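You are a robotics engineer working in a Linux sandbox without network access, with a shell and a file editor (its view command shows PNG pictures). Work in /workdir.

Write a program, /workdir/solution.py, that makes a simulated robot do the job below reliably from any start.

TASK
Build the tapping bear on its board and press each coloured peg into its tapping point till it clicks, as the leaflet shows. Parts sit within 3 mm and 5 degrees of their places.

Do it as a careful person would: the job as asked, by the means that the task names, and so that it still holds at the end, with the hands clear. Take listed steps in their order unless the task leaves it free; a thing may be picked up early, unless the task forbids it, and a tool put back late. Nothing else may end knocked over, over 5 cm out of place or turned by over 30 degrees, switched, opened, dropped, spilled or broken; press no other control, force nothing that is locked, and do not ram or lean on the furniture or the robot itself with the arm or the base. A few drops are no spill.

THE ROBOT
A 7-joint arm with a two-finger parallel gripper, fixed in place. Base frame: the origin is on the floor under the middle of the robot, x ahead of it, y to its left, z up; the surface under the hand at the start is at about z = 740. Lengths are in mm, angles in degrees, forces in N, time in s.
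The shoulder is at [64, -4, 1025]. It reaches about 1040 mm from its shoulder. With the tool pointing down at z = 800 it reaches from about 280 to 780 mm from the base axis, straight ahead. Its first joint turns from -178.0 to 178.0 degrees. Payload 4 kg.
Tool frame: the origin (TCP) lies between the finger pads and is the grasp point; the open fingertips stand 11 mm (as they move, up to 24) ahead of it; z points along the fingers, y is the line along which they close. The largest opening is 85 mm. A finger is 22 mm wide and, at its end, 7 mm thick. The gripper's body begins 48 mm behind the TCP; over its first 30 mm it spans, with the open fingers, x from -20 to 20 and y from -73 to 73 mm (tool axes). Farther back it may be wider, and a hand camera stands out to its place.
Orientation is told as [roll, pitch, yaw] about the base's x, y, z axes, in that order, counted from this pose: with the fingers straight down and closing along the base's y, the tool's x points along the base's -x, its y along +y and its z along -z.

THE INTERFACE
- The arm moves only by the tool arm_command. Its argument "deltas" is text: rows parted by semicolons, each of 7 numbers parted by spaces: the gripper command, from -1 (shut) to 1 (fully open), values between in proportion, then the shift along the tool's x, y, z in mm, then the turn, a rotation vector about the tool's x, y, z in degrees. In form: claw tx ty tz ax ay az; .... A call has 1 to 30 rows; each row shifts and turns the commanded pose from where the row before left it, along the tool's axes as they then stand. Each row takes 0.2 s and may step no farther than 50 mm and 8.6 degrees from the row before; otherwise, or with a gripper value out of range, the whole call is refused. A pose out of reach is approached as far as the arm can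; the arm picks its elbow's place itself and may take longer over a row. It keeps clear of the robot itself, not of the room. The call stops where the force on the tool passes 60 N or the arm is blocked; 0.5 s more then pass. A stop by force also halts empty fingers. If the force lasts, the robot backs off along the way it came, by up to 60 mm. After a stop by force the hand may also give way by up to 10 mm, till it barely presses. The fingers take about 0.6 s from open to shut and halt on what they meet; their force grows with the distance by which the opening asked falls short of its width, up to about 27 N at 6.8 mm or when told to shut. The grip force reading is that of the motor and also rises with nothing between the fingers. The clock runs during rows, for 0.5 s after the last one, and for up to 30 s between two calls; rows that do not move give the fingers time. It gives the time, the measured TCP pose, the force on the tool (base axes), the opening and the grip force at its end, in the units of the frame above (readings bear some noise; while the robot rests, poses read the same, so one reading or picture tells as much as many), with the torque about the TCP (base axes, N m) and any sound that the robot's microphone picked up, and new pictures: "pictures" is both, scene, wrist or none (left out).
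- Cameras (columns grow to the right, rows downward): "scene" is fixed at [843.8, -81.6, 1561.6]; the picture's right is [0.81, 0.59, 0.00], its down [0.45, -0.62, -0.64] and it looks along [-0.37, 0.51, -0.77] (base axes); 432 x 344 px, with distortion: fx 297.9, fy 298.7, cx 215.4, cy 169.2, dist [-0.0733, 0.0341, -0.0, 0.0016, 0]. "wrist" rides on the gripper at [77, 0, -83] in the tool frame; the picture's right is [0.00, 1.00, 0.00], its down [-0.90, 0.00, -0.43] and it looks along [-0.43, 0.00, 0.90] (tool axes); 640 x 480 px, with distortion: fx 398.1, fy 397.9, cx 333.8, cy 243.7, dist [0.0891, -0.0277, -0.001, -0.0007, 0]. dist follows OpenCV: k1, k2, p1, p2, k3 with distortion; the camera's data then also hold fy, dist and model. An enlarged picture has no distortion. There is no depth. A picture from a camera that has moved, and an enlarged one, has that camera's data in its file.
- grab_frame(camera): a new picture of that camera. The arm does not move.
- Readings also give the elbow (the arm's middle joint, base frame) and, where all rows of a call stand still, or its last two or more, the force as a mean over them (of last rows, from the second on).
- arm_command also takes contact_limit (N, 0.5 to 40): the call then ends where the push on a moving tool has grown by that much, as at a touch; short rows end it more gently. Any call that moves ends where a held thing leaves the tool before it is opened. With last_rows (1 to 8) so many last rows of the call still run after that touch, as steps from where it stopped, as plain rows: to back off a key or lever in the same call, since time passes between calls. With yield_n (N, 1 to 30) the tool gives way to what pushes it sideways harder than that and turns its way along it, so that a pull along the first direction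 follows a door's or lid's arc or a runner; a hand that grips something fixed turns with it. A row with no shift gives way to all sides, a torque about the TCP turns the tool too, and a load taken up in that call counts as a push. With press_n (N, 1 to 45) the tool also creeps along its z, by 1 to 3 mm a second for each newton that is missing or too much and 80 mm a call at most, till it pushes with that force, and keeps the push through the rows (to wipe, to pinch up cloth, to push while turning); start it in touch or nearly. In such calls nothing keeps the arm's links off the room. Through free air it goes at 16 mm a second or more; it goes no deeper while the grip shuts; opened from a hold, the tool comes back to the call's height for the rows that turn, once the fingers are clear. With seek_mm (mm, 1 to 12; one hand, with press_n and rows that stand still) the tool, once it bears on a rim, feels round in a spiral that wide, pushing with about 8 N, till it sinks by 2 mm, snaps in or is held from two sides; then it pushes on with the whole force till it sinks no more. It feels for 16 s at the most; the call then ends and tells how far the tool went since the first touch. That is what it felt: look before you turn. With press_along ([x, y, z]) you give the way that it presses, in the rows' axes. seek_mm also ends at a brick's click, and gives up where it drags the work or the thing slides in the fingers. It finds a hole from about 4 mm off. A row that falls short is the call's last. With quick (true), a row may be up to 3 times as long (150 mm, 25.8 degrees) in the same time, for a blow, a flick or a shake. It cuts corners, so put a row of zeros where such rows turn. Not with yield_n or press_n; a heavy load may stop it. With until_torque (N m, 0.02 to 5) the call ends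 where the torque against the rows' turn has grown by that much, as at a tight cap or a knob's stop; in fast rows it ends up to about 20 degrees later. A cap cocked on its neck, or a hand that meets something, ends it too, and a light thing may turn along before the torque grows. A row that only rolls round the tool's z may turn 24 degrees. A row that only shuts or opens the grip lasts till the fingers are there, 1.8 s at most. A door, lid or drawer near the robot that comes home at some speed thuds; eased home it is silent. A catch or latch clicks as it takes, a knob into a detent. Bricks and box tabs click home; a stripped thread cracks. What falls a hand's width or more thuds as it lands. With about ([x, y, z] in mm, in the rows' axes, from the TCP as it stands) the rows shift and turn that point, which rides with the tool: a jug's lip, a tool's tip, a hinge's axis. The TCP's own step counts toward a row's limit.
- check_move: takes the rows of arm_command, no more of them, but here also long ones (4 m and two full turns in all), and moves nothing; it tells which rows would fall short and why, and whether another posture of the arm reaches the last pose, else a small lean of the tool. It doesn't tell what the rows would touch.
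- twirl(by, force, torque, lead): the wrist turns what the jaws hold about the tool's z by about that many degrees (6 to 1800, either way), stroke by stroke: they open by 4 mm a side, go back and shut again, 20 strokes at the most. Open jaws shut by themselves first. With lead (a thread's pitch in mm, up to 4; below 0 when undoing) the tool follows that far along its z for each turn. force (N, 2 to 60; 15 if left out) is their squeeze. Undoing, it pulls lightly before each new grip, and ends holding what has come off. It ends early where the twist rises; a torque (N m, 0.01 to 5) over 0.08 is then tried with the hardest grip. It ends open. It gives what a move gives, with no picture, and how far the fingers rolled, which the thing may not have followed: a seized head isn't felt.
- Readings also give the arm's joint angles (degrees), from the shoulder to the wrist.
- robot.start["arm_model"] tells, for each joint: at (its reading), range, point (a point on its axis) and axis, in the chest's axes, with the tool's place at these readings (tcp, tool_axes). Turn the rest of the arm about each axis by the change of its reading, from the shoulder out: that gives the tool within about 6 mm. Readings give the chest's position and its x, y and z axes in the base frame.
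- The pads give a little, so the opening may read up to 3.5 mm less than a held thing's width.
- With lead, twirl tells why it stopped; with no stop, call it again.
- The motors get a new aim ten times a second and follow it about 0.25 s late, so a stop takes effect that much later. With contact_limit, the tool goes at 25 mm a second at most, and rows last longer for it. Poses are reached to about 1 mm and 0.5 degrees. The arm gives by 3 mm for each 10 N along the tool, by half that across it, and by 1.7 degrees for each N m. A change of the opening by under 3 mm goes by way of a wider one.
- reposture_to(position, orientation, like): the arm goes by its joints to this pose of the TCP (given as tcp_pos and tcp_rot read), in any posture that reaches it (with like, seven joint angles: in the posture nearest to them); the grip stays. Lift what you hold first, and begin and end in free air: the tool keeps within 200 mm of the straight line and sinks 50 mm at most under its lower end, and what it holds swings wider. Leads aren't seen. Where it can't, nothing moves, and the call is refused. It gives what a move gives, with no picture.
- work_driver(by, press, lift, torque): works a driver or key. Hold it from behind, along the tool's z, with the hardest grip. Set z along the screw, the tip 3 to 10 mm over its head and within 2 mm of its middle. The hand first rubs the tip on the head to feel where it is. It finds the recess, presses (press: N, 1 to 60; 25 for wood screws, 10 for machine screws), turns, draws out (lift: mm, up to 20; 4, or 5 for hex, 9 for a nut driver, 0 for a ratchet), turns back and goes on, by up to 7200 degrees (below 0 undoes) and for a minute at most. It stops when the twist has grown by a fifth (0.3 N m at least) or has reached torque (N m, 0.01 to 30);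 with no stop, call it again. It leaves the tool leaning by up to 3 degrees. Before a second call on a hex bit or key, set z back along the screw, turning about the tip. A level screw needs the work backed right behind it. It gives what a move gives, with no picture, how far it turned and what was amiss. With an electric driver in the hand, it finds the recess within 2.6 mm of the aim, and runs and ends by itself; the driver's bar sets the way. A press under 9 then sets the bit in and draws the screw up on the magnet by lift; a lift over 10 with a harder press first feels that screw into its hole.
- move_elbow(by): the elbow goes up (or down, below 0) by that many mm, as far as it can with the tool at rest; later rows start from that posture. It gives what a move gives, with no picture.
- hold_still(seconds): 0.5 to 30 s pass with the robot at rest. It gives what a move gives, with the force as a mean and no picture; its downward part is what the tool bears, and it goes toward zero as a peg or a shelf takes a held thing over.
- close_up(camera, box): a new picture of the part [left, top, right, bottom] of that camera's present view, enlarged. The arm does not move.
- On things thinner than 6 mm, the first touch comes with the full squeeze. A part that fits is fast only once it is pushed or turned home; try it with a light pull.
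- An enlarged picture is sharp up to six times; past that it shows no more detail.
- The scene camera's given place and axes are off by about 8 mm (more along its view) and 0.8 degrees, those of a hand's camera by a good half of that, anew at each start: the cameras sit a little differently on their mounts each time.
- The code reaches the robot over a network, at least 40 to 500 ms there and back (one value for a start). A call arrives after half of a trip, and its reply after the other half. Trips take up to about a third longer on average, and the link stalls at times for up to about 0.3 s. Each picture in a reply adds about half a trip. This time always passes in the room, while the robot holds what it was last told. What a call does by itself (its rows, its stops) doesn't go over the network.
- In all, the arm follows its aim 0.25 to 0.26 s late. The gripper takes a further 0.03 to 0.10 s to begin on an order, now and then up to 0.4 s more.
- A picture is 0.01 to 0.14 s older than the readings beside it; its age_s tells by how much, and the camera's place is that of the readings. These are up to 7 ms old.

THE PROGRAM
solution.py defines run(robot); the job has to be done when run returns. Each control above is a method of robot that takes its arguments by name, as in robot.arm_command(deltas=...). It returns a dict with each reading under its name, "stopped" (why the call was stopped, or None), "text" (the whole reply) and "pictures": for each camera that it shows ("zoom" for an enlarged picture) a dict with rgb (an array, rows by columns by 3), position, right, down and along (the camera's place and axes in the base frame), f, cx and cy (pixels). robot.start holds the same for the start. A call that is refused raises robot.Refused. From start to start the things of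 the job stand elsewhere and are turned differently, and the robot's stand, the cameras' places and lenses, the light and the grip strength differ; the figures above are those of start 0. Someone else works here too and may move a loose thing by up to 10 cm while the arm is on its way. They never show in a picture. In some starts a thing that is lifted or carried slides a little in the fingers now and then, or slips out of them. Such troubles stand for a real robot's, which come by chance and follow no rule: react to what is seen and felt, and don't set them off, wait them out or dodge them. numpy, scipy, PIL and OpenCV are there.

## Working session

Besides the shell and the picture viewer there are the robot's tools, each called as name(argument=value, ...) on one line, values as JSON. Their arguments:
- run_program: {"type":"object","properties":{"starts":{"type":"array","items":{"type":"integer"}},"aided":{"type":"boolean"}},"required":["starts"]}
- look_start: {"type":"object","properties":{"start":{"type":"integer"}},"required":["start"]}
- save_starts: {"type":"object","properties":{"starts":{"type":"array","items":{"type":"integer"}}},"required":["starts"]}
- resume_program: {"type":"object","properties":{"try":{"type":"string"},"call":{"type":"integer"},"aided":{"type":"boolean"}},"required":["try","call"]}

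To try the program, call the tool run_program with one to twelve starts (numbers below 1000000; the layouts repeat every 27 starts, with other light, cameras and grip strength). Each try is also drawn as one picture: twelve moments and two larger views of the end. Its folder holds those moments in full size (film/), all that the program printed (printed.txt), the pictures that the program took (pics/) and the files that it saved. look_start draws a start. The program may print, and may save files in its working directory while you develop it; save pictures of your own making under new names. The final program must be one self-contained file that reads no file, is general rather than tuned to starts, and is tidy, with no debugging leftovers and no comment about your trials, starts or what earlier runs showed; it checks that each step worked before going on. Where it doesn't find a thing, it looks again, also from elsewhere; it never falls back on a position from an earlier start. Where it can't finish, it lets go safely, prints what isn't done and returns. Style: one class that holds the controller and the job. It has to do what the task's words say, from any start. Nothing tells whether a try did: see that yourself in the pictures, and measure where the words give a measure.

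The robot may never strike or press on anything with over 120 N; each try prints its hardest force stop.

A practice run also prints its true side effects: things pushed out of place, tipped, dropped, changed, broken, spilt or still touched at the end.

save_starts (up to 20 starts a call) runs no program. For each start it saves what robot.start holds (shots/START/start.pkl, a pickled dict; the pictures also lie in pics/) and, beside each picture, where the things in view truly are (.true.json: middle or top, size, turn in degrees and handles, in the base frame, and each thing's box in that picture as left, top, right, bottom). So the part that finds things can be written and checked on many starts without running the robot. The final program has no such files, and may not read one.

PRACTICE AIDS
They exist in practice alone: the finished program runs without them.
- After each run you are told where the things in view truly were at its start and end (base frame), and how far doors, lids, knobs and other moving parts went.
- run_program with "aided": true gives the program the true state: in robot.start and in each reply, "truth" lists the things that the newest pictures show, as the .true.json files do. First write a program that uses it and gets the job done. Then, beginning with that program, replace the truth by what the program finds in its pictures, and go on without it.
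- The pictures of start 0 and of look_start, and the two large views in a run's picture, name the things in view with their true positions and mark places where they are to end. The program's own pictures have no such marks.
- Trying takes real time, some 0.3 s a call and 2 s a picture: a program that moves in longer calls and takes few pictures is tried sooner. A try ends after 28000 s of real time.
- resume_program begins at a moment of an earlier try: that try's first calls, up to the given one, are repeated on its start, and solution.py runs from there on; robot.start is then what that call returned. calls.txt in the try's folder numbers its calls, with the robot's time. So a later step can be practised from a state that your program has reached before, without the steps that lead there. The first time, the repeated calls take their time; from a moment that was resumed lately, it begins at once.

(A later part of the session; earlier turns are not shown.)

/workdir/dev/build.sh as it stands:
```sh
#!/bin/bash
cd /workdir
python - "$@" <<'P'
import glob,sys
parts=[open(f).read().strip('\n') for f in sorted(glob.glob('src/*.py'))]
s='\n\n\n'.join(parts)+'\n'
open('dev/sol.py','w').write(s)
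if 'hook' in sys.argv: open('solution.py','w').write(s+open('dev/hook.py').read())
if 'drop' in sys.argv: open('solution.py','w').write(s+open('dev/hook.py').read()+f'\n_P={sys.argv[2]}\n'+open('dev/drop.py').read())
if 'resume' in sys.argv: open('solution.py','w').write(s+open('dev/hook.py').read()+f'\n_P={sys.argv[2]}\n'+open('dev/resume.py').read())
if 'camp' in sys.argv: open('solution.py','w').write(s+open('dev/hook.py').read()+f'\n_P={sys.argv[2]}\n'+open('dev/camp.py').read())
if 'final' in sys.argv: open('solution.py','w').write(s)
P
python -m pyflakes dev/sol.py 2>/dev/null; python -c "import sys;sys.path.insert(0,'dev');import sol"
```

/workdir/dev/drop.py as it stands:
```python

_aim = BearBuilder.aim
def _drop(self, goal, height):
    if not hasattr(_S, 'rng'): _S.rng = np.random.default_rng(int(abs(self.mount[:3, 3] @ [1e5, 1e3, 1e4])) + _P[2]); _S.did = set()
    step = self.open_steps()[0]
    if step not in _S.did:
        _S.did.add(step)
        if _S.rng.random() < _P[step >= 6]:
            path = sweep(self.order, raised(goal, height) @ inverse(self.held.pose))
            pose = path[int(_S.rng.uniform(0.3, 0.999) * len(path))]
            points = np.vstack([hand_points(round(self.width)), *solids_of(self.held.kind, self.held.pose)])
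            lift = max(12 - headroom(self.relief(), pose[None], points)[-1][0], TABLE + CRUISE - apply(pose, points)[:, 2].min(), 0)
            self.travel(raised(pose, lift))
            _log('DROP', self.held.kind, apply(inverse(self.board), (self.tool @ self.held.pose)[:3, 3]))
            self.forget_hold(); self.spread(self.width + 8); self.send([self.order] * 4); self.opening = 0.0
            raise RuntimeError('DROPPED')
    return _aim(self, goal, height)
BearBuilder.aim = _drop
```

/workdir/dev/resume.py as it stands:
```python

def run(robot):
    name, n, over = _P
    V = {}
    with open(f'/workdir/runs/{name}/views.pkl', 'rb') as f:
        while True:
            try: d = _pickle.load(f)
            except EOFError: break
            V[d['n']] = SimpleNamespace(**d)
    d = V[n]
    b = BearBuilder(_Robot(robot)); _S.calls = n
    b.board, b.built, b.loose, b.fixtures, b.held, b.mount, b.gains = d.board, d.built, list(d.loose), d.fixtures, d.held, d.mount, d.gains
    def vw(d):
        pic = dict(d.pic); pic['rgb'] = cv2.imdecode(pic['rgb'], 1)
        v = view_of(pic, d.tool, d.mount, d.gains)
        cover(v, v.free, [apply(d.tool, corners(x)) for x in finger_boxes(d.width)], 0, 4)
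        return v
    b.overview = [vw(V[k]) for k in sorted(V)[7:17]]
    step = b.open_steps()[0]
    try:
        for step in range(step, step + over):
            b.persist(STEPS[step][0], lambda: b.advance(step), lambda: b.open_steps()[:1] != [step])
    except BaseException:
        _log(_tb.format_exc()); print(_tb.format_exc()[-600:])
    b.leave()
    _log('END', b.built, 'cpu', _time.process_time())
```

```bash
cd /workdir && dev/build.sh final && cmp solution.py dev/sol.py && awk 'length>120' solution.py | wc -l && sed -n 1,500p solution.py
```

```text
0
"""Builds the tapping bear on its board and presses the eight pegs home.

The hand camera is calibrated on the board. Every thing is found and tracked by fitting its edges
in the pictures, also while it is held. Grasps are chosen against a height map of the table and the
arm's reach; what cannot go to its place in one move is first set down in a better pose.
"""
from collections import Counter
from contextlib import suppress
from functools import cache, partial
from itertools import product
from types import SimpleNamespace

import cv2
import numpy as np
from scipy import fft
from scipy.spatial.transform import Rotation


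# ---------------------------------------------------------------------------------------------
# Poses are 4 x 4 matrices; lengths are in mm and angles in degrees.
# ---------------------------------------------------------------------------------------------

def altered(record, **changes):
    return SimpleNamespace(**{**vars(record), **changes})


def frame(x=0.0, y=0.0, z=0.0, yaw=0.0, pitch=0.0, roll=0.0):
    (ca, cb, cc), (sa, sb, sc) = (f(np.radians([yaw, pitch, roll])) for f in (np.cos, np.sin))
    return np.array([[ca * cb, ca * sb * sc - sa * cc, ca * sb * cc + sa * sc, x],
                     [sa * cb, sa * sb * sc + ca * cc, sa * sb * cc - ca * sc, y],
                     [-sb, cb * sc, cb * cc, z],
                     [0.0, 0.0, 0.0, 1.0]])


FINGERS_DOWN = np.diag([-1.0, 1.0, -1.0, 1.0])


def inverse(pose):
    out = np.eye(4)
    out[:3, :3] = pose[:3, :3].T
    out[:3, 3] = -pose[:3, :3].T @ pose[:3, 3]
    return out


def apply(pose, points):
    return np.asarray(points, float) @ pose[:3, :3].T + pose[:3, 3]


def raised(pose, height):
    return frame(z=height) @ pose


def nudged(pose, step, axes=np.eye(3)):
    """The pose shifted by step[:3] and turned about its own origin by step[3:], along given axes."""
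    out = pose.copy()
    out[:3, :3] = cv2.Rodrigues(axes @ np.radians(step[3:]))[0] @ pose[:3, :3]
    out[:3, 3] += axes @ step[:3]
    return out


def step_between(a, b):
    """The step along the base axes that nudges one pose into the other."""
    return np.r_[b[:3, 3] - a[:3, 3], np.degrees(Rotation.from_matrix(b[:3, :3] @ a[:3, :3].T).as_rotvec())]


def heading(vector):
    return np.degrees(np.arctan2(vector[1], vector[0]))


def wrap(angle):
    return (angle + 180.0) % 360.0 - 180.0


def lean(pose):
    """The angle of the pose's z axis from the vertical."""
    return np.degrees(np.arccos(np.clip(pose[..., 2, 2], -1.0, 1.0)))


def gap(a, b):
    """The level distance between two poses."""
    return np.linalg.norm(a[:2, 3] - b[:2, 3])


def turn_between(a, b):
    return np.linalg.norm(step_between(a, b)[3:])


def unit(vectors):
    return vectors / (np.linalg.norm(vectors, axis=-1, keepdims=True) + 1e-9)


def oval(x, y, a, b=None, start=0.0, end=360.0):
    t = np.radians(np.linspace(start, end, 48, endpoint=end - start < 360))
    return np.c_[x + a * np.cos(t), y + (b or a) * np.sin(t)]


def oblong(a, b):
    return np.array([[-a, -b], [a, -b], [a, b], [-a, b]], float)


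def hull(points):
    return cv2.convexHull(np.asarray(points, np.float32))[:, 0].astype(float)


def moved(pose, outline, z=0.0):
    return apply(pose, np.c_[outline, np.full(len(outline), z)])


def inside(outline, points, margin=0.0):
    """Which points lie in a convex, counter-clockwise outline that has grown by the margin."""
    along = unit(np.roll(outline, -1, 0) - outline)
    outward = np.c_[along[:, 1], -along[:, 0]]
    return (points @ outward.T - (outline * outward).sum(1)).max(-1) < margin


def walk(outline, spacing):
    """Evenly spaced points on a closed outline (further columns ride along), with outward normals."""
    ring = np.vstack([outline, outline[:1]])
    run = np.r_[0.0, np.cumsum(np.linalg.norm(np.diff(ring[:, :2], axis=0), axis=1))]
    count = max(8, int(run[-1] / spacing))
    at = (np.arange(count) + 0.5) * run[-1] / count
    points = np.stack([np.interp(at, run, column) for column in ring.T], 1)
    along = unit(np.diff(ring[:, :2], axis=0))[np.searchsorted(run, at) - 1]
    return points, np.c_[along[:, 1], -along[:, 0]]


def paint(canvas, outline, value):
    cv2.fillConvexPoly(canvas, np.round(np.clip(outline, -2e4, 2e4) * 16).astype(np.int32), value, shift=4)


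def disc(radius):
    return cv2.getStructuringElement(cv2.MORPH_ELLIPSE, (2 * int(radius) + 1,) * 2)


# ---------------------------------------------------------------------------------------------
# The kit. A flat part is a stack of convex faces (outline, height, colour, is it a raised solid).
# ---------------------------------------------------------------------------------------------

PAINT = dict(grey=(115, 115, 112), brown=(130, 92, 66), cream=(190, 160, 110), teal=(112, 146, 136),
             shade=(85, 115, 106), hole=(45, 32, 24), black=(48, 48, 45), red=(140, 44, 42),
             orange=(195, 100, 42), yellow=(195, 160, 45), green=(46, 92, 48), blue=(50, 78, 140),
             straw=(225, 195, 110), purple=(84, 54, 110), pink=(182, 108, 120), white=(185, 180, 170))
TABLE = 740.0
BOARD_TOP, PART_TOP, KNOB_TOP = 14.0, 16.0, 28.0

# A peg's origin is the middle of its cap, and its z axis points from the stem to the cap.
PEG_RADIUS, CAP_HALF, STEM_RADIUS, PEG_FOOT = 7.4, 10.0, 4.2, 20.0
CAP, STEM = (np.vstack([np.c_[oval(0, 0, radius), np.full(48, z)] for radius, z in profile]) for profile in (
    [(PEG_RADIUS, -CAP_HALF), (PEG_RADIUS, CAP_HALF - 3.0), (6.8, CAP_HALF - 1.0), (4.8, CAP_HALF)],
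    [(STEM_RADIUS - 0.7, -PEG_FOOT), (STEM_RADIUS, 1.0 - PEG_FOOT), (STEM_RADIUS, -CAP_HALF)]))

# The places on the board and the tapping points in their parts, both in the leaflet's order.
PLACES = [('body', frame(0.2, -56.7, BOARD_TOP)), ('head', frame(0.0, 74.85, BOARD_TOP)),
          ('arm', frame(92.45, -30.05, BOARD_TOP, -24.9)), ('arm', frame(-92.55, -30.05, BOARD_TOP, 204.9)),
          ('leg', frame(79.85, -115.7, BOARD_TOP, -34.6)), ('leg', frame(-79.95, -115.7, BOARD_TOP, 214.6))]
POINTS = dict(red=('head', (-0.05, 42.9, PART_TOP)), orange=('head', (17.1, 14.6, PART_TOP)),
              yellow=('head', (54.5, -2.6, PART_TOP)), green=('head', (-42.45, -20.8, PART_TOP)),
              blue=('head', (0.0, -27.8, KNOB_TOP)), purple=('head', (0.0, -57.55, PART_TOP)),
              pink=('body', (-20.15, 44.55, PART_TOP)), white=('body', (42.6, 5.35, PART_TOP)))
STEPS = PLACES + [(colour, dict(PLACES)[part] @ frame(x, y, z + CAP_HALF))
                  for colour, (part, (x, y, z)) in POINTS.items()]
NAMES = ['body', 'head', 'right arm', 'left arm', 'right leg', 'left leg'] + [f'{colour} peg' for colour in POINTS]
HOLES = dict(body=[(17.7, 43.6), (-0.5, -49.7)], head=[(58.4, 45.95), (-58.4, 45.95)],
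             arm=[(-24.0, 0.0), (2.15, 0.0)], leg=[(-21.9, 0.0), (-0.8, 0.0)],
             block=list(product((-54.0, -18.0, 18.0, 54.0), (-19.7, 19.7))))
KNOBS = dict(body=(0.0, -7.1, 25.9, 29.9), head=(0.0, -25.75, 23.8, 20.8))


def tone(rgb):
    """Colours as log chroma (two channels) and log brightness: light and shade only shift the last."""
    logs = np.log(np.asarray(rgb, np.float32) + 8)
    return logs @ np.array([[1, 0, 0.2], [-1, -1, 0.2], [0, 1, 0.2]], np.float32)


TONES = {name: tone(rgb) for name, rgb in PAINT.items()}


def faces_of(kind, mounted=False):
    """The faces of a part, named by its kind, or of the board, named by the tuple of the steps done on it."""
    def holes(z, radius=5.4):
        return [(oval(x, y, radius), z, 'hole', False) for x, y in HOLES[kind] if not mounted]

    def rings(z):
        return [(oval(x, y, radius), z, colour, False)
                for name, (part, (x, y, height)) in POINTS.items() if (part, height) == (kind, z)
                for radius, colour in ((9.25, name), (5.7, 'hole' if z == PART_TOP else 'cream'))]

    def paw(x):
        return [(outline, PART_TOP, 'cream', False) for outline in
                (oval(x, 0, 6.65, 8.2), oval(x + 12.05, 0, 2.9), oval(x + 9, 8.1, 2.9), oval(x + 9, -8.1, 2.9))]

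    if kind == 'body':
        return ([(oval(0, 6.6, 55.2, 68.0, 126.5, 413.5), 15.1, 'brown', True)] + holes(15.3) + rings(PART_TOP)
                + [(oval(*KNOBS[kind]), 27.1, 'cream', True)])
    if kind == 'head':
        return ([(oval(x, y, 22.9), 12.6, 'brown', True) for x, y in HOLES[kind]] + holes(12.6)
                + [(oval(0, -6.3, 72.2, 62.3), 15.1, 'brown', True)] + rings(PART_TOP)
                + [(oval(x, -1.6, 5.5), PART_TOP, 'black', False) for x in (-30.35, 30.35)]
                + [(oval(*KNOBS[kind]), 27.1, 'cream', True)] + rings(KNOB_TOP)
                + [(oval(0, -12.7, 8.0, 4.65), KNOB_TOP, 'black', False)])
    if kind == 'arm':
        return [(hull([*oval(-22, 0, 18), *oval(22, 0, 18)]), 15.1, 'brown', True)] + holes(15.3) + paw(20.35)
    if kind == 'leg':
        return ([(hull([*oval(-21.7, 0, 18.1), *oval(17.5, 0, 22.6, 24.7)]), 15.1, 'brown', True)]
                + holes(15.3) + paw(17.85))
    if kind == 'block':
        return [(oblong(70, 35), PART_TOP, 'cream', True)] + holes(15.3, 4.7)
    if kind in POINTS:
        return [(oval(0, 0, PEG_RADIUS), CAP_HALF - 0.9, kind, True)]
    faces = [(oblong(138, 158), BOARD_TOP, 'teal', True)]
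    for step, (part, place) in enumerate(PLACES):
        if step not in kind:
            faces += [(moved(place, outline)[:, :2], BOARD_TOP, 'shade', False)
                      for outline, z, _, solid in faces_of(part) if solid and z < PART_TOP]
            faces += [(oval(x, y, 4.8), 27.1, 'cream', True) for x, y, _ in moved(place, HOLES[part])]
    return faces + [(moved(STEPS[step][1], outline)[:, :2], z + STEPS[step][1][2, 3], colour, solid)
                    for step in kind for outline, z, colour, solid in faces_of(STEPS[step][0], True)]


@cache
def model_of(kind, backdrop='grey'):
    """A flat thing's visible edges, with the colour step at each, its solids and a small plan view of it.

    Against a backdrop of its own colour, only its markings are left to be seen.
    """
    faces = faces_of(kind)
    edges = []
    for index, (outline, z, colour, solid) in enumerate(faces):
        points, normals = walk(outline, np.clip(np.ptp(outline, axis=0).max() / 9, 2.5, 7.0))
        beside = np.tile(TONES[backdrop], (len(points), 1))
        foot = np.full(len(points), 0.9 if solid else z)
        bare = np.ones(len(points), bool)
        for other, (sheet, height, other_colour, _) in enumerate(faces):
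            if other < index:
                around = inside(sheet, points + normals * 0.7)
                beside[around] = TONES[other_colour]
                foot[around] = height + 0.9 if solid else z
            elif other > index:
                bare &= ~inside(sheet, points, 0.7)
        step, wall = TONES[colour] - beside, TONES['cream' if colour == 'teal' else colour] - beside
        bare &= np.linalg.norm(step, axis=1) > 0.05
        edges.append(np.c_[points, 0 * foot + z, step, points, foot, wall, normals, 0 * foot][bare])
    edges = np.vstack(edges)
    cell = 6.0 if isinstance(kind, tuple) else 3.0
    cells = np.ceil(np.abs(edges[:, :2]).max(0) / cell).astype(int) + 2
    plan = np.tile(TONES[backdrop], (cells[1] * 8, cells[0] * 8, 1))
    for outline, _, colour, _ in faces:
        paint(plan, (outline / cell + cells) * 4 - 0.5, TONES[colour].tolist())
    solids = [np.vstack([moved(np.eye(4), outline, height) for height in (0.0, np.ceil(z))])
              for outline, z, _, solid in faces if solid]
    return SimpleNamespace(tops=edges[:, :6], feet=edges[:, 6:12], normals=edges[:, 12:], solids=solids, cell=cell,
                           top=np.ceil(faces[0][1]), radius=np.linalg.norm(edges[:, :2], axis=1).max(),
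                           plan=cv2.resize(plan, None, fx=0.25, fy=0.25, interpolation=cv2.INTER_AREA))


def solids_of(kind, pose):
    """The thing as convex clouds of points."""
    return [apply(pose, cloud) for cloud in ((CAP, STEM) if kind in POINTS else model_of(kind).solids)]


# ---------------------------------------------------------------------------------------------
# The hand and the arm: what they can reach, what they would touch, and how they can hold a thing.
# ---------------------------------------------------------------------------------------------

SHOULDER = np.array([60.0, 0.0, 1025.0])
UPPER_ARM, FOREARM, WRIST_TO_TOOL = 420.7, 314.4, 309.5
CAMERA = np.array([77.0, 0.0, -83.0])
WIDE_OPEN = 85.0
SLACK = 9.0
HOVER = 45.0
MARGINS = (1, 4, 10)
MAP_HALF = 750

# Where a limb may be taken along its length, how wide it is there, and the cost of that grip.
LIMB_GRIPS = dict(arm=[(x, 36.0, abs(x) / 15) for x in (0, 10, 20, -10, -20)],
                  leg=[(17.5, 49.4, 0.0), (-12.0, 43.6, 8.0)])


def fingertip(width):
    """How far the fingertips stand ahead of the tool point at this opening."""
    return np.sqrt(57.5 ** 2 - (width / 2 - 5.5) ** 2) - 33.2


def finger_boxes(width):
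    """The fingers as boxes in the tool frame, each as its ranges along x, y and z."""
    tip, pad = fingertip(width), width / 2
    finger = [((-11, 11), (pad, pad + 7), (tip - 38, tip)), ((-7.5, 7.5), (pad, pad + 14), (tip - 38, tip - 5.5)),
              ((-19, 19), (pad, pad + 17), (-60, tip - 37)), ((-14, 14), (pad, pad + 34), (-60, tip - 43))]
    return finger + [(x, (-y[1], -y[0]), z) for x, y, z in finger]


PALM_BOXES = [((-23, 23), (-78, 78), (-103, -44)), ((-48, 48), (-48, 48), (-330, -100)),
              ((-62, -28), (-23, 23), (-123, -82)), ((62, 103), (-19, 19), (-119, -81)),
              ((0, 82), (-50, 50), (-172, -134))]


def corners(box):
    return np.array(list(product(*box)), float)


@cache
def hand_points(width):
    """Points all over the hand's skin; they lie closest on the fingertips."""
    clouds = []
    for box in finger_boxes(width) + PALM_BOXES:
        spacing = (5, 5, 8) if box[2][1] > 0 else (14, 14, 25)
        grid = corners([np.linspace(*ends, int(np.ptp(ends) / step) + 2) for ends, step in zip(box, spacing)])
        clouds.append(grid[np.isclose(grid[..., None], np.array(box)).any((1, 2))])
    return np.vstack(clouds).astype(np.float32)


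def posture(tools):
    """With the elbow up: the wrist's distance from the shoulder, its bend, and its twist."""
    ahead = tools[..., :3, 2]
    wrist = tools[..., :3, 3] - WRIST_TO_TOOL * ahead - SHOULDER
    reach = np.linalg.norm(wrist, axis=-1, keepdims=True)
    side = unit(np.cross([0, 0, 1.0], wrist))
    along = (UPPER_ARM ** 2 - FOREARM ** 2 + reach ** 2) / (2 * reach)
    elbow = unit(wrist) * along + np.cross(unit(wrist), side) * np.sqrt(np.maximum(UPPER_ARM ** 2 - along ** 2, 0))
    forearm = unit(wrist - elbow)
    hinge = unit(np.cross(forearm, ahead))
    bend = np.degrees(np.arccos(np.clip((forearm * ahead).sum(-1), -1, 1)))
    twist = np.degrees(np.arctan2((hinge * tools[..., :3, 0]).sum(-1), -(hinge * tools[..., :3, 1]).sum(-1)))
    return reach[..., 0], np.where((hinge * side).sum(-1) > 0.2, bend, -bend), twist


def strain(tools, slack=0.0):
    """What these tool poses cost the arm; it is endless for those that it cannot take."""
    reach, bend, twist = posture(tools)
    cost = (np.maximum(reach - 690, 0) / 12 + np.maximum(30 - bend, 0) / 5 + np.maximum(bend - 95, 0) / 5
            + np.maximum(np.abs(twist) - 110, 0) / 12 + np.abs(twist) / 150)
    able = ((reach < 722 + slack) & (reach > 300) & (bend > 15 - slack) & (bend < 108 + slack)
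            & (np.abs(twist) < 152 + slack) & (lean(tools) > 124 - slack))
    return np.where(able, cost, np.inf)


def relief_of(clouds, middle):
    """The heights of these solids over the table, in 1 mm cells, grown sideways by each margin."""
    corner = middle[:2] - MAP_HALF
    heights = np.zeros((2 * MAP_HALF,) * 2, np.uint8)
    for cloud in sorted(clouds, key=lambda cloud: cloud[:, 2].max()):
        paint(heights, hull(cloud[:, :2]) - corner, int(np.clip(round(cloud[:, 2].max() - TABLE), 0, 255)))
    return SimpleNamespace(corner=corner, heights=[heights] + [cv2.dilate(heights, disc(m)) for m in MARGINS])


def height_at(relief, spots, margin=0):
    cells = np.clip(np.round(spots[..., :2] - relief.corner), 0, 2 * MAP_HALF - 1).astype(int)
    return relief.heights[margin][cells[..., 1], cells[..., 0]].astype(float) + TABLE


def headroom(relief, poses, points):
    """How far the points, carried by each pose, stay over the relief: one row for each of its margins."""
    room = np.empty((len(relief.heights), len(poses)))
    shifted = (frame(*(0.5 - relief.corner), -TABLE) @ poses).astype(np.float32)
    for start in range(0, len(poses), 200):
        batch = shifted[start:start + 200]
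        x, y, z = np.moveaxis(batch[:, :3, :3] @ points.T.astype(np.float32) + batch[:, :3, 3:], 1, 0)
        row, column = (np.clip(along, 0, 2 * MAP_HALF - 1).astype(int) for along in (y, x))
        cells = row * 2 * MAP_HALF + column
        room[:, start:start + 200] = [(z - heights.take(cells)).min(1) for heights in relief.heights]
    return room


def toll(relief, tools, opening, lenient=False):
    """What it costs to come straight down to each of these tool poses with this opening."""
    slack, room, margin = (4.0, 0.0, 0) if lenient else (0.0, 0.6, 1)
    cost = np.maximum(strain(tools, slack), strain(raised(tools, HOVER), slack)) + ((180 - lean(tools)) / 21) ** 2
    able = np.isfinite(cost)
    tight = headroom(relief, tools[able], hand_points(round(opening))) < room
    cost[able] += np.where(tight[margin], np.inf, [0.0, 8.0, 4.0, 1.0] @ tight)
    return cost


def grip_at(contact, pitch, depth, width, aside=0.0):
    """The tool pose whose pads cover a contact frame's origin, with their lowest corner `depth` under it."""
    sine, cosine = abs(np.sin(np.radians(pitch))), np.cos(np.radians(pitch))
    across = np.clip(aside - 0.15 * pitch, -7, 7)
    behind = (depth - (11 + np.sign(pitch) * across) * sine) / cosine
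    return contact @ frame(pitch=pitch) @ FINGERS_DOWN @ frame(-across, 0, behind - fingertip(width))


def grips_of(kind, pose):
    """The ways to take a thing that lies so: the tool's pose, the thing's pose in the tool, its width and a cost."""
    grips = []

    def add(thing, contact, pitches, depth, width, cost, aside=0.0):
        for pitch in pitches:
            tool = grip_at(contact, pitch, depth, width, aside)
            grips.append(SimpleNamespace(kind=kind, tool=tool, pose=inverse(tool) @ thing, width=width,
                                         lean=lean(thing), cost=cost + 0.3 * (pitch < 0)))

    def add_slanting(peg, along, slants, cost=0.0):
        contact = peg @ frame(z=along, pitch=-90)
        add(peg, contact, slants, 6.0, 2 * PEG_RADIUS, cost)
        add(peg, contact @ frame(yaw=180), np.negative(slants), 6.0, 2 * PEG_RADIUS, cost)

    pitches = (0, 8, -8, 16, -16, 24, -24, 32, -32, 40, 48)
    if kind in KNOBS:
        x, y, a, b = KNOBS[kind]
        for yaw in range(0, 360, 15):
            sine, cosine = np.sin(np.radians(yaw)), np.cos(np.radians(yaw))
            add(pose, pose @ frame(x, y, 23.0, yaw), pitches, 5.4, 2 * np.hypot(a * sine, b * cosine),
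                abs(y * sine) / 6 + 4 * abs(sine * cosine))
    elif kind in LIMB_GRIPS:
        for (x, width, cost), yaw in product(LIMB_GRIPS[kind], (0, 180)):
            add(pose, pose @ frame(x, 0, 10.0, yaw), pitches, 6.5, width, cost)
            add(pose, pose @ frame(x, 0, 14.0, yaw), (0,), 2.7, width, cost + 4)
    elif lean(pose) < 12:
        for yaw in range(0, 360, 15):
            peg = frame(*pose[:3, 3], yaw)
            add(peg, raised(peg, 3), pitches, 6.0, 2 * PEG_RADIUS, 0.0)
            for aside in (5, -5):
                add(peg, raised(peg, 3), (0, 16, 32), 6.0, 2 * PEG_RADIUS, 1.5, aside)
    elif abs(lean(pose) - 90) < 12:
        peg = frame(*pose[:3, 3], heading(pose[:, 2]), 90)
        add_slanting(peg, 0.0, (0, 20, -20, 40, 45, 50))
        for along in (6, -6, 12, -12):
            add_slanting(peg, along, (0, 20, -20), abs(along) / 3)
        for yaw, aside in product((90, -90), (0, 6, -6)):
            add(peg, peg @ frame(z=(CAP_HALF - PEG_FOOT) / 2, pitch=-90) @ frame(yaw=yaw), (0, 16, -16, 32), 6.0,
                CAP_HALF + PEG_FOOT, 10.0 + abs(aside), aside)
    elif lean(pose) < 168:
        peg = frame(*pose[:3, 3], heading(pose[:, 2]), lean(pose))
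        for along in (0, 5, -5, -9):
            add_slanting(peg, along, (0, 20, -20, 40, -40, 55, -55), abs(along) / 3)
    else:
        for yaw in range(0, 360, 15):
            add_slanting(frame(*pose[:3, 3], yaw, 180), -6.5, (-40, -45, -50))
    return grips


def ways_to_take(thing, relief):
    """The grips that the arm can get at, with their full costs and openings; tight ones if there are no others."""
    for spare in (SLACK, SLACK / 2):
        grips = [altered(grip, opening=min(grip.width + spare, WIDE_OPEN),
                         cost=grip.cost + max(toll(relief, grip.tool[None], width, spare < SLACK)[0]
                                              for width in (grip.width + spare, grip.width)))
                 for grip in grips_of(thing.kind, thing.pose)]
        grips = [grip for grip in grips if grip.cost < np.inf]
        if grips:
            break
    return grips


def way_to_draw(thing, relief, inland):
    """The tool poses between which the shut fingertips draw a thing into the open, and down from what it leans on.

    A lying peg rolls sideways; lengthwise it has to be pushed, with the fingertips slanting over its rear edge.
    On the table a thing goes no farther round than sideways from the inland heading, for the edge may be near.
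    """
    skin = np.vstack(solids_of(thing.kind, thing.pose))
    top, axis = skin[skin[:, 2] > skin[:, 2].max() - 1].mean(0), thing.pose[:3, 2]

    def crowding(yaw):
        way = frame(yaw=yaw)[:3, 0]
        spots = skin + np.arange(3, 19, 3)[:, None, None] * way
        return (sum(weight * (height_at(relief, spots, margin) > skin[:, 2] + 1).mean()
                    for margin, weight in enumerate((120, 40, 20, 20))) - 60 * (way @ axis) * abs(axis[2]))

    options = []
    yaws = inland + (np.arange(0, 360, 15) if skin[:, 2].min() > TABLE + 5 else np.arange(-90, 91, 15))
    stances = np.array(list(product(range(-27, 19, 9), range(-18, 19, 9), (0, 4, -4), (0, 180))))
    for yaw, behind in product(sorted(yaws, key=crowding)[:6], (3, 5, 9, 13, 18)):
        lengthwise = (frame(yaw=yaw)[:3, 0] @ axis) * (abs(axis[2]) < 0.2)
        middle = frame(*(top - 7 * lengthwise * axis)[:2], skin[:, 2].max() - PEG_RADIUS, yaw)
        starts = np.array([middle @ frame(pitch=pitch, roll=roll)
                           @ frame(11 - behind, aside, PEG_RADIUS + fingertip(0), spin) @ FINGERS_DOWN
                           for pitch, roll, aside, spin in stances])
        length = max(2 * behind - 2, 26 * lengthwise ** 2)
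        stroke = apply(frame(yaw=yaw), [length, 0, 0])
        costs = np.max([toll(relief, frame(*share * stroke) @ starts, 0.0) for share in (0, 0.5, 1)], 0)
        costs += 0.7 * lengthwise ** 2 * (stances[:, 0] + 27)
        start = starts[costs.argmin()]
        options.append((costs.min() + crowding(yaw) - 0.3 * length, start, frame(*stroke) @ start))
    cost, *ends = min(options, key=lambda option: option[0])
    return ends if cost < np.inf else None


def sweep(start, end):
    """Close-set tool poses from one to the other; the hand spins the way that the wrist allows."""
    ends = []
    for pose in (start, end):
        tilt = unit(np.cross([0, 0, -1.0], pose[:3, 2])) * np.arccos(np.clip(-pose[2, 2], -1, 1))
        spin = heading(pose[:3, 3] - SHOULDER) + posture(pose)[2]
        spin += wrap(heading(cv2.Rodrigues(-tilt)[0] @ pose[:3, 0]) - spin)
        ends.append(np.r_[pose[:3, 3], np.degrees(tilt), spin])
    change = ends[1] - ends[0]
    count = int(max(np.linalg.norm(change[:3]) / 20, np.linalg.norm(change[3:]) / 7)) + 2
    return np.array([nudged(frame(yaw=at[6] + 180) @ FINGERS_DOWN, at[:6])
                     for at in np.linspace(*ends, count)])


# ---------------------------------------------------------------------------------------------
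# Seeing: things are found in a plan view and then fitted, edge by edge, in the picture itself.
# ---------------------------------------------------------------------------------------------

FLAT = np.array([30.0, 30.0, 0.0, 0.0, 0.0, 30.0])
ANYHOW = np.array([30.0, 30.0, 15.0, 10.0, 10.0, 30.0])
WORK_AREA = oblong(540, 320) + [60, 70]
RING, HOLE = 1, 2
```

```bash
cd /workdir && sed -n 500,975p solution.py
```

```text
RING, HOLE = 1, 2


def told_pose(picture):
    axes = Rotation.from_matrix(np.c_[picture['right'], picture['down'], picture['along']])
    return frame(*picture['position'], *axes.as_euler('ZYX', degrees=True))


def view_of(picture, carrier, mount, gains):
    rgb = (picture['rgb'] * gains).astype(np.float32)
    blank = np.zeros(rgb.shape[:2], np.uint8)
    return SimpleNamespace(carrier=carrier, pose=carrier @ mount, rgb=rgb, tones=tone(rgb),
                           focal=np.array([picture['f'], picture.get('fy', picture['f'])]),
                           centre=np.array([picture['cx'], picture['cy']]),
                           dist=np.array(picture.get('dist', np.zeros(5)), float),
                           free=blank + 1, wood=blank.copy(), rings=blank.copy(), distances=None, backdrop='grey')


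def project(view, points):
    x, y, z = np.moveaxis(apply(inverse(view.pose), points), -1, 0)
    x, y = x / np.maximum(z, 1.0), y / np.maximum(z, 1.0)
    k1, k2, p1, p2 = view.dist[:4]
    r2 = np.minimum(x * x + y * y, 1.6)
    swell = 1 + k1 * r2 + k2 * r2 * r2
    return np.stack([x * swell + 2 * p1 * x * y + p2 * (r2 + 2 * x * x),
                     y * swell + 2 * p2 * x * y + p1 * (r2 + 2 * y * y)], -1) * view.focal + view.centre


def ground(view, pixels, height):
    """Where the rays of these pixels meet a level plane."""
    rays = cv2.undistortPoints(((np.reshape(pixels, (-1, 1, 2)) - view.centre) / view.focal), np.eye(3), view.dist)
    rays = np.c_[rays[:, 0], np.ones(len(rays))] @ view.pose[:3, :3].T
    return view.pose[:3, 3] + rays * ((height - view.pose[2, 3]) / np.minimum(rays[:, 2:], -0.05))


def sample(image, pixels, method=cv2.INTER_LINEAR):
    return cv2.remap(image, pixels.astype(np.float32), None, method)


def shown(view, pixels):
    return sample(view.free, pixels.reshape(len(pixels), -1, 2), cv2.INTER_NEAREST).reshape(pixels.shape[:-1]) > 0


def zoom(view, point):
    """Pixels per mm at this point."""
    return view.focal[0] / max(apply(inverse(view.pose), point)[2], 20.0)


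def cover(view, canvas, clouds, value, margin=0):
    """Paints what these clouds of points hide in the view."""
    for cloud in clouds:
        if apply(inverse(view.pose), cloud)[:, 2].max() > 20:
            outline = hull(np.clip(project(view, cloud), -5e3, 5e3))
            paint(canvas, outline, value)
            if margin:
                cv2.polylines(canvas, [np.round(outline).astype(np.int32)], True, value, 2 * int(margin) + 1)
    return canvas


def edges_of(view, kind, pose):
    """The edges that the thing turns to the camera: points and tangents in its frame, and colour steps."""
    eye = apply(inverse(pose), view.pose[:3, 3])
    if kind not in POINTS:
        model = model_of(kind, view.backdrop)
        near = ((eye - model.tops[:, :3]) * model.normals).sum(1, keepdims=True) > 0
        edges = np.where(near, model.feet, model.tops)
        return edges[:, :3], np.cross([0, 0, 1], model.normals), edges[:, 3:]
    front, back = ((STEM, CAP) if eye[2] < -CAP_HALF else (CAP, STEM))
    edges, screen = [], None
    for mesh in (front, back):
        pixels = project(view, apply(pose, mesh))
        order = cv2.convexHull(pixels.astype(np.float32), clockwise=True, returnPoints=False)[:, 0]
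        rim, across = walk(np.c_[pixels[order], mesh[order]], 1.2 * zoom(view, pose[:3, 3]))
        tangents = np.c_[-across[:, 1], across[:, 0], np.zeros(len(rim))] @ (inverse(pose) @ view.pose)[:3, :3].T
        steps = np.zeros((len(rim), 3))
        keep = np.ones(len(rim), bool) if screen is None else ~inside(screen, rim[:, :2], 1.5)
        edges.append(np.c_[rim[:, 2:], tangents, steps][keep])
        screen = hull(pixels)
    edges = np.vstack(edges)
    return edges[:, :3], edges[:, 3:6], edges[:, 6:]


def match(view, kind, pose, reach):
    """Looks across each visible edge, up to `reach` mm to either side, for where it really lies."""
    points, tangents, steps = edges_of(view, kind, pose)
    pixels = project(view, apply(pose, points))
    along = unit(project(view, apply(pose, points + 0.2 * tangents)) - pixels)
    across = np.c_[-along[:, 1], along[:, 0]]
    keep = shown(view, pixels + 3 * across) & shown(view, pixels - 3 * across)
    if keep.sum() < 8:
        return None
    points, steps, pixels, across = points[keep], steps[keep], pixels[keep], across[keep]
    span = int(np.clip(reach * zoom(view, pose[:3, 3]), 2, 40))
    offsets = np.arange(-span - 3, span + 4)
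    probes = pixels[:, None] + offsets[:, None] * across[:, None]
    if kind in POINTS:
        rgb = sample(view.rgb, probes) / 100
        tones = rgb - rgb.mean(2, keepdims=True) * (0.4 if kind == 'white' else 0.85)
        steps = tones[:, :3].mean(1) - tones[:, -3:].mean(1)
    else:
        tones = sample(view.tones, probes)
    profile = (tones * (steps / np.maximum((steps ** 2).sum(1), 0.006)[:, None])[:, None]).sum(2)
    fall = (profile[:, :-4] + profile[:, 1:-3] - profile[:, 3:-1] - profile[:, 4:]) / 2
    fall *= shown(view, probes[:, :-4]) & shown(view, probes[:, 4:])
    merit = np.minimum(fall, 0.8 + 0.1 * fall) * (1 - 0.4 * (offsets[2:-2] / (span + 1)) ** 2)
    merit[:, 1:-1] *= (fall[:, 1:-1] >= fall[:, :-2]) & (fall[:, 1:-1] >= fall[:, 2:])
    best = merit[:, 1:-1].argmax(1) + 1
    before, peak, after = (fall[np.arange(len(best)), best + k] for k in (-1, 0, 1))
    offset = offsets[best + 2] + np.clip((before - after) / (2 * (before - 2 * peak + after) - 1e-6), -0.5, 0.5)
    weights = np.clip((merit[np.arange(len(best)), best] - 0.12) / 0.25, 0, 1)
    return SimpleNamespace(points=points, pixels=pixels + offset[:, None] * across, across=across,
                           weights=weights, share=keep.mean())


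def misses(view, found, pose):
    return ((project(view, apply(pose, found.points)) - found.pixels) * found.across).sum(1)


def solve(errors, weights, guess, freedom, tolerance):
    """Robust least squares; `freedom` is the spread of each unknown about zero (0 holds it fixed)."""
    guess, free = guess.copy(), np.flatnonzero(freedom)
    for _ in range(3):
        error = errors(guess)
        slopes = np.stack([(errors(guess + 0.02 * axis) - error) / 0.02 for axis in np.eye(len(guess))[free]])
        weighted = slopes * weights / (1 + (error / tolerance) ** 2) ** 2
        guess[free] -= np.linalg.solve(weighted @ slopes.T + np.diag(freedom[free] ** -2.0),
                                       weighted @ error + guess[free] / freedom[free] ** 2)
    return guess


def fit(views, kind, pose, freedom=FLAT, axes=np.eye(3), reaches=(6, 4, 2, 1.2)):
    """The pose that fits the pictures best, the share of its visible edges that agree, and the share in view."""
    def errors(step):
        return np.concatenate([misses(view, found, nudged(pose, step, axes)) for view, found in matches])

    step, scale = np.zeros(6), max(zoom(view, pose[:3, 3]) for view in views)
    for reach in reaches:
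        matches = [(view, match(view, kind, nudged(pose, step, axes), reach)) for view in views]
        matches = [(view, found) for view, found in matches if found]
        if not matches:
            return SimpleNamespace(kind=kind, pose=pose, support=0.0, share=0.0)
        weights = np.concatenate([found.weights for _, found in matches])
        step = solve(errors, weights, step, freedom, max(0.7 * reach * scale, 1.2))
    return SimpleNamespace(kind=kind, pose=nudged(pose, step, axes), share=max(found.share for _, found in matches),
                           support=(weights * (np.abs(errors(step)) < max(0.9 * scale, 1.1))).mean())


def plan_view(view, height, cell, radius, unseen):
    """The picture laid on a level plane, and the place of its first cell."""
    rows, columns = view.free.shape
    spots = ground(view, corners(((0, columns), (0, rows))), height)[:, :2]
    low = np.maximum(spots.min(0), view.pose[:2, 3] - radius) - 40
    high = np.minimum(spots.max(0), view.pose[:2, 3] + radius) + 40
    x, y = np.meshgrid(np.arange(low[0], high[0], cell), np.arange(low[1], high[1], cell))
    pixels = project(view, np.dstack([x, y, 0 * x + height]))
    blur = max(0.4 * cell * view.focal[0] / (view.pose[2, 3] - height), 0.5)
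    plan = sample(cv2.GaussianBlur(view.tones, (0, 0), blur), pixels)
    plan[~shown(view, pixels)] = unseen
    return plan, low


def spot_parts(view, kind, floor=TABLE, radius=420, count=4):
    """Poses at which a flat part may lie, the likeliest first."""
    model = model_of(kind, view.backdrop)
    plan, low = plan_view(view, floor + model.top, model.cell, radius,
                          [*TONES['grey'][:2], np.median(view.tones[::8, ::8, 2])])
    half = int(model.radius / model.cell) + 3
    window = (2 * half + 1,) * 2
    spread = cv2.blur((plan ** 2).sum(2), window) - (cv2.blur(plan, window) ** 2).sum(2)
    size = [fft.next_fast_len(side + 2 * half, True) for side in spread.shape]
    spectrum = fft.rfft2(cv2.copyMakeBorder(plan, *[half] * 4, cv2.BORDER_REPLICATE), size, (0, 1))
    middle = (np.array(model.plan.shape[1::-1]) - 1) / 2
    yaws, scores, poses = np.arange(0, 360, 7.5), [], []
    for yaw in yaws:
        turn = cv2.getRotationMatrix2D(tuple(middle), -yaw, 1.0)
        turn[:, 2] += half - middle
        pattern = cv2.warpAffine(model.plan, turn, window, borderMode=cv2.BORDER_REPLICATE)
        mask = cv2.dilate((np.abs(pattern - TONES[view.backdrop]).sum(2) > 0.05).astype(np.uint8), disc(2))
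        pattern = (pattern - pattern[mask > 0].mean(0)) * mask[..., None]
        score = fft.irfft2((spectrum * fft.rfft2(pattern / np.linalg.norm(pattern), size, (0, 1)).conj()).sum(2), size)
        scores.append(score[:len(plan), :plan.shape[1]])
    scores = np.array(scores) / np.sqrt(spread + 0.03)
    for _ in range(count):
        index, row, column = np.unravel_index(scores.argmax(), scores.shape)
        poses.append(frame(*(low + np.array([column, row]) * model.cell), floor, yaws[index]))
        alike = np.abs(wrap(yaws - yaws[index])) < 40
        scores[alike, max(row - 7, 0):row + 8, max(column - 7, 0):column + 8] = -np.inf
    return poses


def likeness(view, name):
    """How surely each pixel's hue is that of this peg (or of wood) and of nothing else in the kit."""
    if view.distances is None:
        groups = {peg: (peg,) for peg in POINTS}
        groups.update(white=('grey',), yellow=('yellow', 'straw'), teal=('teal',), wood=('cream', 'brown'))
        view.distances = {group: np.min([cv2.magnitude(*cv2.split(view.tones[..., :2] - TONES[colour][:2]))
                                         for colour in colours], 0) for group, colours in groups.items()}
    rest = np.min([distance for other, distance in view.distances.items() if other != name], 0)
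    return np.clip(3 * rest / (rest + view.distances[name] + 1e-6) - 1, 0, 1)


def peg_looks(view, colour):
    """How much each pixel looks like this peg's cap, and how much like its stem."""
    scale = min(view.focal[0] / (view.pose[2, 3] - TABLE - 20), 3.0)
    cap = likeness(view, colour)
    if colour == 'white':
        light = cv2.GaussianBlur(view.tones[..., 2], (0, 0), 0.8)
        around = cv2.morphologyEx(light, cv2.MORPH_OPEN, np.ones((2 * int(13 * scale) + 1,) * 2, np.uint8))
        plain = np.median(light[cap > 0.8][::7]) if cap.mean() > 0.1 else 0.0
        cap = cap * np.clip((light - np.maximum(around, plain - 0.1) - 0.04) / 0.2, 0, 1)
    if colour == 'pink':
        cap = cap * (1 - cv2.dilate(cv2.blur(likeness(view, 'red'), (3, 3)), disc(3 * scale)))
    # A painted ring does not count, unless the colour also fills its hole: then the peg lies on it.
    filled = cv2.dilate((cv2.erode(cap, disc(1.5 * scale)) > 0.5) * np.uint8(view.rings == HOLE), disc(14 * scale))
    cap = cv2.morphologyEx(cap * (view.free > 0) * ((view.rings == 0) | (filled > 0)), cv2.MORPH_CLOSE, disc(5 * scale))
    if colour in ('red', 'orange', 'yellow'):
        cap = cv2.dilate(cap, disc(1))
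    stem = np.where(view.wood > 0, 0.3, likeness(view, 'wood')) * (1 - cv2.dilate(cap, disc(1)))
    if colour != 'white':
        # Gloss washes the colour out of a flat end, so whatever is not bare table beside the colour counts by half.
        washed = (1 - likeness(view, 'white') - likeness(view, 'teal')) * (view.wood == 0) * (view.free > 0)
        cap = np.maximum(cap, 0.5 * washed * cv2.dilate(cv2.blur(cap, (3, 3)), disc(10 * scale)))
    return np.dstack([cap, stem * (view.free > 0)]).astype(np.float32)


def spot_pegs(view, looks, count=4):
    """Places at which the view shows a blob of a cap's colour and size."""
    plan, low = plan_view(altered(view, tones=looks), TABLE + 15, 2.0, 420, 0.0)
    plan = cv2.morphologyEx(plan[..., 0], cv2.MORPH_TOPHAT, disc(7))
    blobs = cv2.GaussianBlur(plan, (0, 0), 2.2) - cv2.GaussianBlur(plan, (0, 0), 7.0)
    rows, columns = np.nonzero((blobs > 0.22) & (blobs == cv2.dilate(blobs, disc(7))))
    return [low + 2.0 * np.array([columns[i], rows[i]]) for i in np.argsort(-blobs[rows, columns])[:count]]


def peg_overlap(view, looks, colour, pose, shifts):
    """For each shift of the peg: the area that it shares with its looks, and the mean of the two areas."""
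    scale = zoom(view, pose[:3, 3])
    shrink = min(1.0, 1.5 / scale)
    middle = project(view, pose[:3, 3])
    places = (project(view, pose[:3, 3] + shifts) - middle) * shrink
    half, slack = int(30 * scale * shrink), int(min(np.abs(places).max() + 2, 120))
    cap, stem, lit = np.zeros((3, 2 * half + 1, 2 * half + 1), np.float32)
    skin = apply(pose, CAP)
    for canvas, cloud in ((cap, skin), (stem, apply(pose, STEM)), (lit, skin[skin[:, 2] > skin[:, 2].max() - 8])):
        paint(canvas, hull((project(view, cloud) - middle) * shrink + half), 1.0)
    stem *= 1 - cap
    around = cv2.dilate(cap + stem, disc(5 * scale * shrink))
    if colour == 'white':
        around, cap = around - 0.7 * (cap - lit), lit + 0.3 * (cap - lit)
    span = np.arange(-half - slack, half + slack + 1) / shrink
    patch = sample(looks, np.dstack(np.meshgrid(span, span)) + middle)
    on_cap, on_stem, near = (sample(cv2.matchTemplate(patch[..., channel], pattern, cv2.TM_CCORR), places + slack)
                             for channel, pattern in ((0, cap), (1, stem), (0, around)))
    return on_cap + on_stem, (cap.sum() + near + 0.6 * stem.sum() + 1.4 * on_stem) / 2 - 0.15 * on_stem


def place_peg(views, looks, colour, spot, floor, leaning):
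    """The peg's resting pose near a spot: on its stem, on its head, on its side or, if need be, leaning."""
    span = np.linspace(-12, 12, 41)
    shifts = np.dstack([*np.meshgrid(span, span), np.zeros((41, 41))])
    sightings = []
    for pitch, doubt in ((0, 0.0), (180, 0.05), (90, 0.05), (120, 0.1), (145, 0.1), (30, 0.1)):
        askew = pitch % 90 > 0
        if askew and not (leaning and 0.4 < max(found.merit for found in sightings[:3]) < 0.78):
            break
        height = floor - apply(frame(pitch=pitch), np.vstack([CAP, STEM]))[:, 2].min()
        poses = [frame(*spot[:2], height, yaw, pitch) for yaw in range(0, 360, 15 if pitch % 180 else 360)]
        areas = np.array([np.sum([peg_overlap(*pair, colour, pose, shifts) for pair in zip(views, looks)], 0)
                          for pose in poses])
        scores = areas[:, 0] / areas[:, 1] - doubt
        index, row, column = np.unravel_index(scores.argmax(), scores.shape)
        found = fit(views, colour, frame(*shifts[row, column]) @ poses[index],
                    np.array([1.5, 1.5, 1.5 * askew, 6.0 * askew, 6.0 * askew, 8.0 * (len(poses) > 1)]),
                    reaches=(2, 1.5))
        sightings.append(altered(found, merit=scores.max() * (0.6 + 0.4 * found.support)))
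    return max(sightings, key=lambda found: found.merit)


def in_sight(view, point, radius):
    """Whether the view shows the whole of a level square round the point."""
    return shown(view, project(view, point + corners(((-radius, 0, radius), (-radius, 0, radius), (0,))))).all()


def loose_thing(kind, pose):
    """A thing that is only believed to be at this pose."""
    return SimpleNamespace(kind=kind, pose=pose, merit=0.0)


def on_ray(view, point, height):
    """The point at that height which the view shows in the same spot as this one."""
    eye = view.pose[:3, 3]
    return eye + (point - eye) * (height - eye[2]) / (point[2] - eye[2])


def find_parts(views, kind, backdrop, lifts):
    """Sightings of a flat part; it is tried flat on the table for a lift of 0, and askew for any other."""
    views, sightings = [altered(view, backdrop=backdrop) for view in views], []
    for view in views:
        for pose in spot_parts(view, kind, TABLE + lifts[0], count=6 if kind in ('arm', 'leg') else 3):
            if any(gap(pose, found.pose) < 10 and found.support > 0.85 for found in sightings):
                continue
            top = pose[:3, 3] + [0, 0, PART_TOP]
            showing = [other for other in views if other is view or in_sight(other, top, 25)]
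            for lift in lifts:
                start = frame(*(on_ray(view, top, TABLE + lift + PART_TOP) - top)) @ pose
                freedom = ANYHOW if lift else FLAT
                found = fit([view], kind, start, freedom)
                if found.support > 0.4 and found.share > 0.6:
                    found = fit(showing, kind, found.pose, freedom, reaches=(5, 3, 1.5, 1.2))
                    if found.support > 0.55 and TABLE - 2 < found.pose[2, 3] < TABLE + 50:
                        doubt = 0.08 * bool(lift) + 0.12 * (backdrop == 'brown')
                        sightings.append(altered(found, merit=found.support - doubt, backdrop=backdrop))
                    if found.support > 0.88:
                        break
    return sightings


def find_pegs(views, colour, floors, board, leaning):
    """Sightings of a peg on the table or on whatever the relief of floors holds."""
    looks = [peg_looks(view, colour) for view in views]
    tried, sightings = [], []
    for index, view in enumerate(views):
        for spot, lift in product(spot_pegs(view, looks[index]), (0, BOARD_TOP, BOARD_TOP + PART_TOP, 42)):
            spot = on_ray(view, np.r_[spot, TABLE + 15], TABLE + lift + (10 if lift else 15))
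            around = spot + corners(((-4, 4), (-4, 4), (0,)))
            if (np.abs(height_at(floors, around) - TABLE - lift).min() > 3
                    or not inside(WORK_AREA, apply(inverse(board), spot)[:2])
                    or any(np.linalg.norm(spot - other) < 12 for other in tried)):
                continue
            tried.append(spot)
            showing = [k for k, other in enumerate(views) if k == index or in_sight(other, spot, 14)]
            showing = sorted(showing, key=lambda k: np.linalg.norm(views[k].pose[:3, 3] - spot))[:3]
            found = place_peg([views[k] for k in showing], [looks[k] for k in showing], colour, spot, TABLE + lift,
                              leaning and len(showing) > 1)
            sightings.append(altered(found, merit=found.merit - 0.1 * (len(showing) < 2)))
    return [found for found in sightings if found.merit > 0.4]


def refind(view, thing):
    """A known thing's pose, touched up in one close view; the support is low if the thing has gone."""
    if thing.kind not in POINTS:
        return fit([altered(view, backdrop=thing.backdrop)], thing.kind, thing.pose, np.array([2, 2, 0, 0, 0, 2.0]),
                   reaches=(3, 1.5, 1.2))
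    found = fit([view], thing.kind, thing.pose, np.array([1.0, 1.0, 0, 0, 0, 0]), reaches=(2, 1.5, 1.2))
    pose = found.pose if found.support > 0.7 and gap(found.pose, thing.pose) < 3 else thing.pose
    shared, whole = peg_overlap(view, peg_looks(view, thing.kind), thing.kind, pose, np.zeros((1, 1, 3)))
    return altered(found, pose=pose, support=max((shared / whole).item(), found.support - 0.2))


def fit_held(view, kind, pose):
    """The held thing's pose in the tool frame: near the one given, unless the view clearly shows that it has slid.

    The fingers leave little of a peg's outline in view, so the farther a fit takes it, the better that has to be.
    """
    def attempt(start, freedom, reaches):
        found = fit([view], kind, view.carrier @ start, np.array(freedom), view.carrier[:3, :3], reaches)
        return found.support * min(found.share / 0.2, 1), inverse(view.carrier) @ found.pose

    merit, found = attempt(pose, [0.3, 0.2, 0.3, 0.3, 0.5, 0.3], (1.2, 1.2))
    if kind in POINTS:
        best = merit + 0.2, pose
        freedom, reaches, shifts = [0.5, 0.3, 0.5, 0, 2.0, 0], (3, 2, 1.2), product((0, 3, -3), (0, 3, -3))
    else:
        best = (merit + 0.05, found) if merit > 0.4 else (0.45, pose)
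        freedom, reaches, shifts = [2, 1, 2, 2, 4, 3.0], (6, 4, 2, 1.2), product((0, 8, -8), (0, 6))
    for (x, z), pitch in product(shifts, (0, 10, -10, 20, -20, 35, -35)):
        if best[0] > 0.8:
            break
        merit, found = attempt(frame(x, 0, z, pitch=pitch) @ pose, freedom, reaches)
        if kind in POINTS:
            merit -= 0.02 * np.linalg.norm(found[:3, 3] - pose[:3, 3]) + 0.012 * turn_between(pose, found)
        elif x or z or pitch:
            merit -= 0.1
        best = max(best, (merit, found), key=lambda option: option[0])
    return best[1]


def stands_at(views, colour, pose):
    """Whether every view that shows the spot has the peg's colour where its cap would hide the part behind it."""
    shares = []
    for view in views:
        cap = cover(view, np.zeros_like(view.free), [apply(pose, CAP)], 1)
        cap = cover(view, cap, [moved(pose, oval(0, 0, 10.5), -CAP_HALF)], 0) * view.free > 0
        if cap.sum() > 25:
            shares.append(likeness(view, colour)[cap].mean())
    return bool(shares) and min(shares) > 0.4


def clutter(views, poses, points, gone):
    """For each pose, the share of its points at which no view shows bare table or solids that have since gone."""
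    spots = poses[:, None, :3, 3] + points @ poses[:, :3, :3].transpose(0, 2, 1)
    bare = np.zeros(spots.shape[:2], bool)
    for view in views if len(poses) else []:
        tones = cv2.blur(view.tones, (3, 3)) - [*TONES['grey'][:2], np.median(view.tones[::8, ::8, 2])]
        table = cover(view, (np.abs(tones) < [0.15, 0.15, 0.4]).all(-1).astype(np.uint8), gone, 1, 8)
        bare |= sample(table * view.free, project(view, spots), cv2.INTER_NEAREST) > 0
    return 1 - bare.mean(1)


def find_leaflet(views, board):
    """The standing leaflet as a stair of slabs, from the bright line of its lower edge behind the board."""
    x, y = np.meshgrid(np.arange(-450, 451, 3.0), np.arange(150, 340, 3.0))
    options = []
    for yaw in range(-30, 31, 2):
        axes = board @ frame(yaw=yaw)
        rises, counts = 0.0, 0.0
        for view in views:
            pixels = project(view, apply(axes, np.dstack([x, y, 0 * x])))
            light, seen = sample(view.tones, pixels)[..., 2], shown(view, pixels)
            seen = seen[4:] & seen[:-4]
            rises, counts = rises + np.clip(light[4:] - light[:-4], -0.1, 0.25) * seen, counts + seen
        scores = cv2.blur((rises - 0.08 * counts) / np.maximum(counts, 1), (140, 2), borderType=cv2.BORDER_CONSTANT)
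        row, column = np.unravel_index(scores.argmax(), scores.shape)
        options.append((scores.max(), axes @ frame(x[0, column], y[row + 1, 0])))
    score, edge = max(options, key=lambda option: option[0])
    if score < 0.05:
        return []
    return [apply(edge, corners(((-225, 225), (0.42 * (height - 15) - 8, 205), (height,))))
            for height in range(15, 271, 15)]


def find_boxes(views):
    """The large blue things beside the work, as solids."""
    boxes = []
    for view in views:
        plan, low = plan_view(altered(view, tones=likeness(view, 'blue')), TABLE + 50, 3.0, 250, 0.0)
        blue = cv2.morphologyEx((plan > 0.5).astype(np.uint8), cv2.MORPH_OPEN, disc(1))
        for outline in cv2.findContours(blue, cv2.RETR_EXTERNAL, cv2.CHAIN_APPROX_SIMPLE)[0]:
            if cv2.contourArea(outline) > 200:
                boxes.append(moved(np.eye(4), low + 3.0 * outline[:, 0], TABLE + 65))
    return boxes


def fit_mount(views, board, mount):
    """The hand camera's true place on its mount, and the board's pose, from several views of the board."""
    freedom = np.array([5, 5, 6, 0.6, 0.6, 0.6, 50, 50, 0, 0, 0, 20.0])

    def guess(step):
        return mount @ nudged(np.eye(4), step[:6]), nudged(board, step[6:])

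    def errors(step):
        camera, pose = guess(step)
        return np.concatenate([misses(altered(view, pose=view.carrier @ camera), found, pose)
                               for view, found in zip(views, matches)])

    for view in views:
        view.board = fit([view], (), board, ANYHOW, reaches=(14, 10, 6, 3, 2))
    views = [view for view in views if view.board.support > 0.5]
    if len(views) < 4:
        raise RuntimeError('too few views show the board')
    matches = [match(view, (), view.board.pose, 1.2) for view in views]
    step = np.zeros(12)
    for tolerance in (50, 10, 3, 1):
        step = solve(errors, np.concatenate([found.weights for found in matches]), step, freedom, tolerance)
    if np.median(np.abs(errors(step))) > 0.8:
        raise RuntimeError('the views of the board do not agree')
    return guess(step)


def white_balance(view, board):
    """The gains that give the board its known colour."""
    spots = [(x, y) for x in np.arange(-125, 126, 10) for y in np.arange(-145, 146, 10)]
    pixels = project(view, moved(board, np.array(spots, float), BOARD_TOP))
    colours = sample(view.rgb, pixels[None])[0][shown(view, pixels)]
    gains = np.median(np.array(PAINT['teal']) / np.maximum(colours, 1), axis=0)
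    return gains / gains[1]


# ---------------------------------------------------------------------------------------------
# The job. Whatever goes amiss raises RuntimeError; the hand then backs off, looks again and retries.
# ---------------------------------------------------------------------------------------------

CRUISE = 42.0
PATIENCE = 1300.0
ALL_KINDS = [*HOLES, *POINTS]
PERCHES = [('grey', (0, 7, 18, 30)), ('brown', (30, 20, 40))]
```

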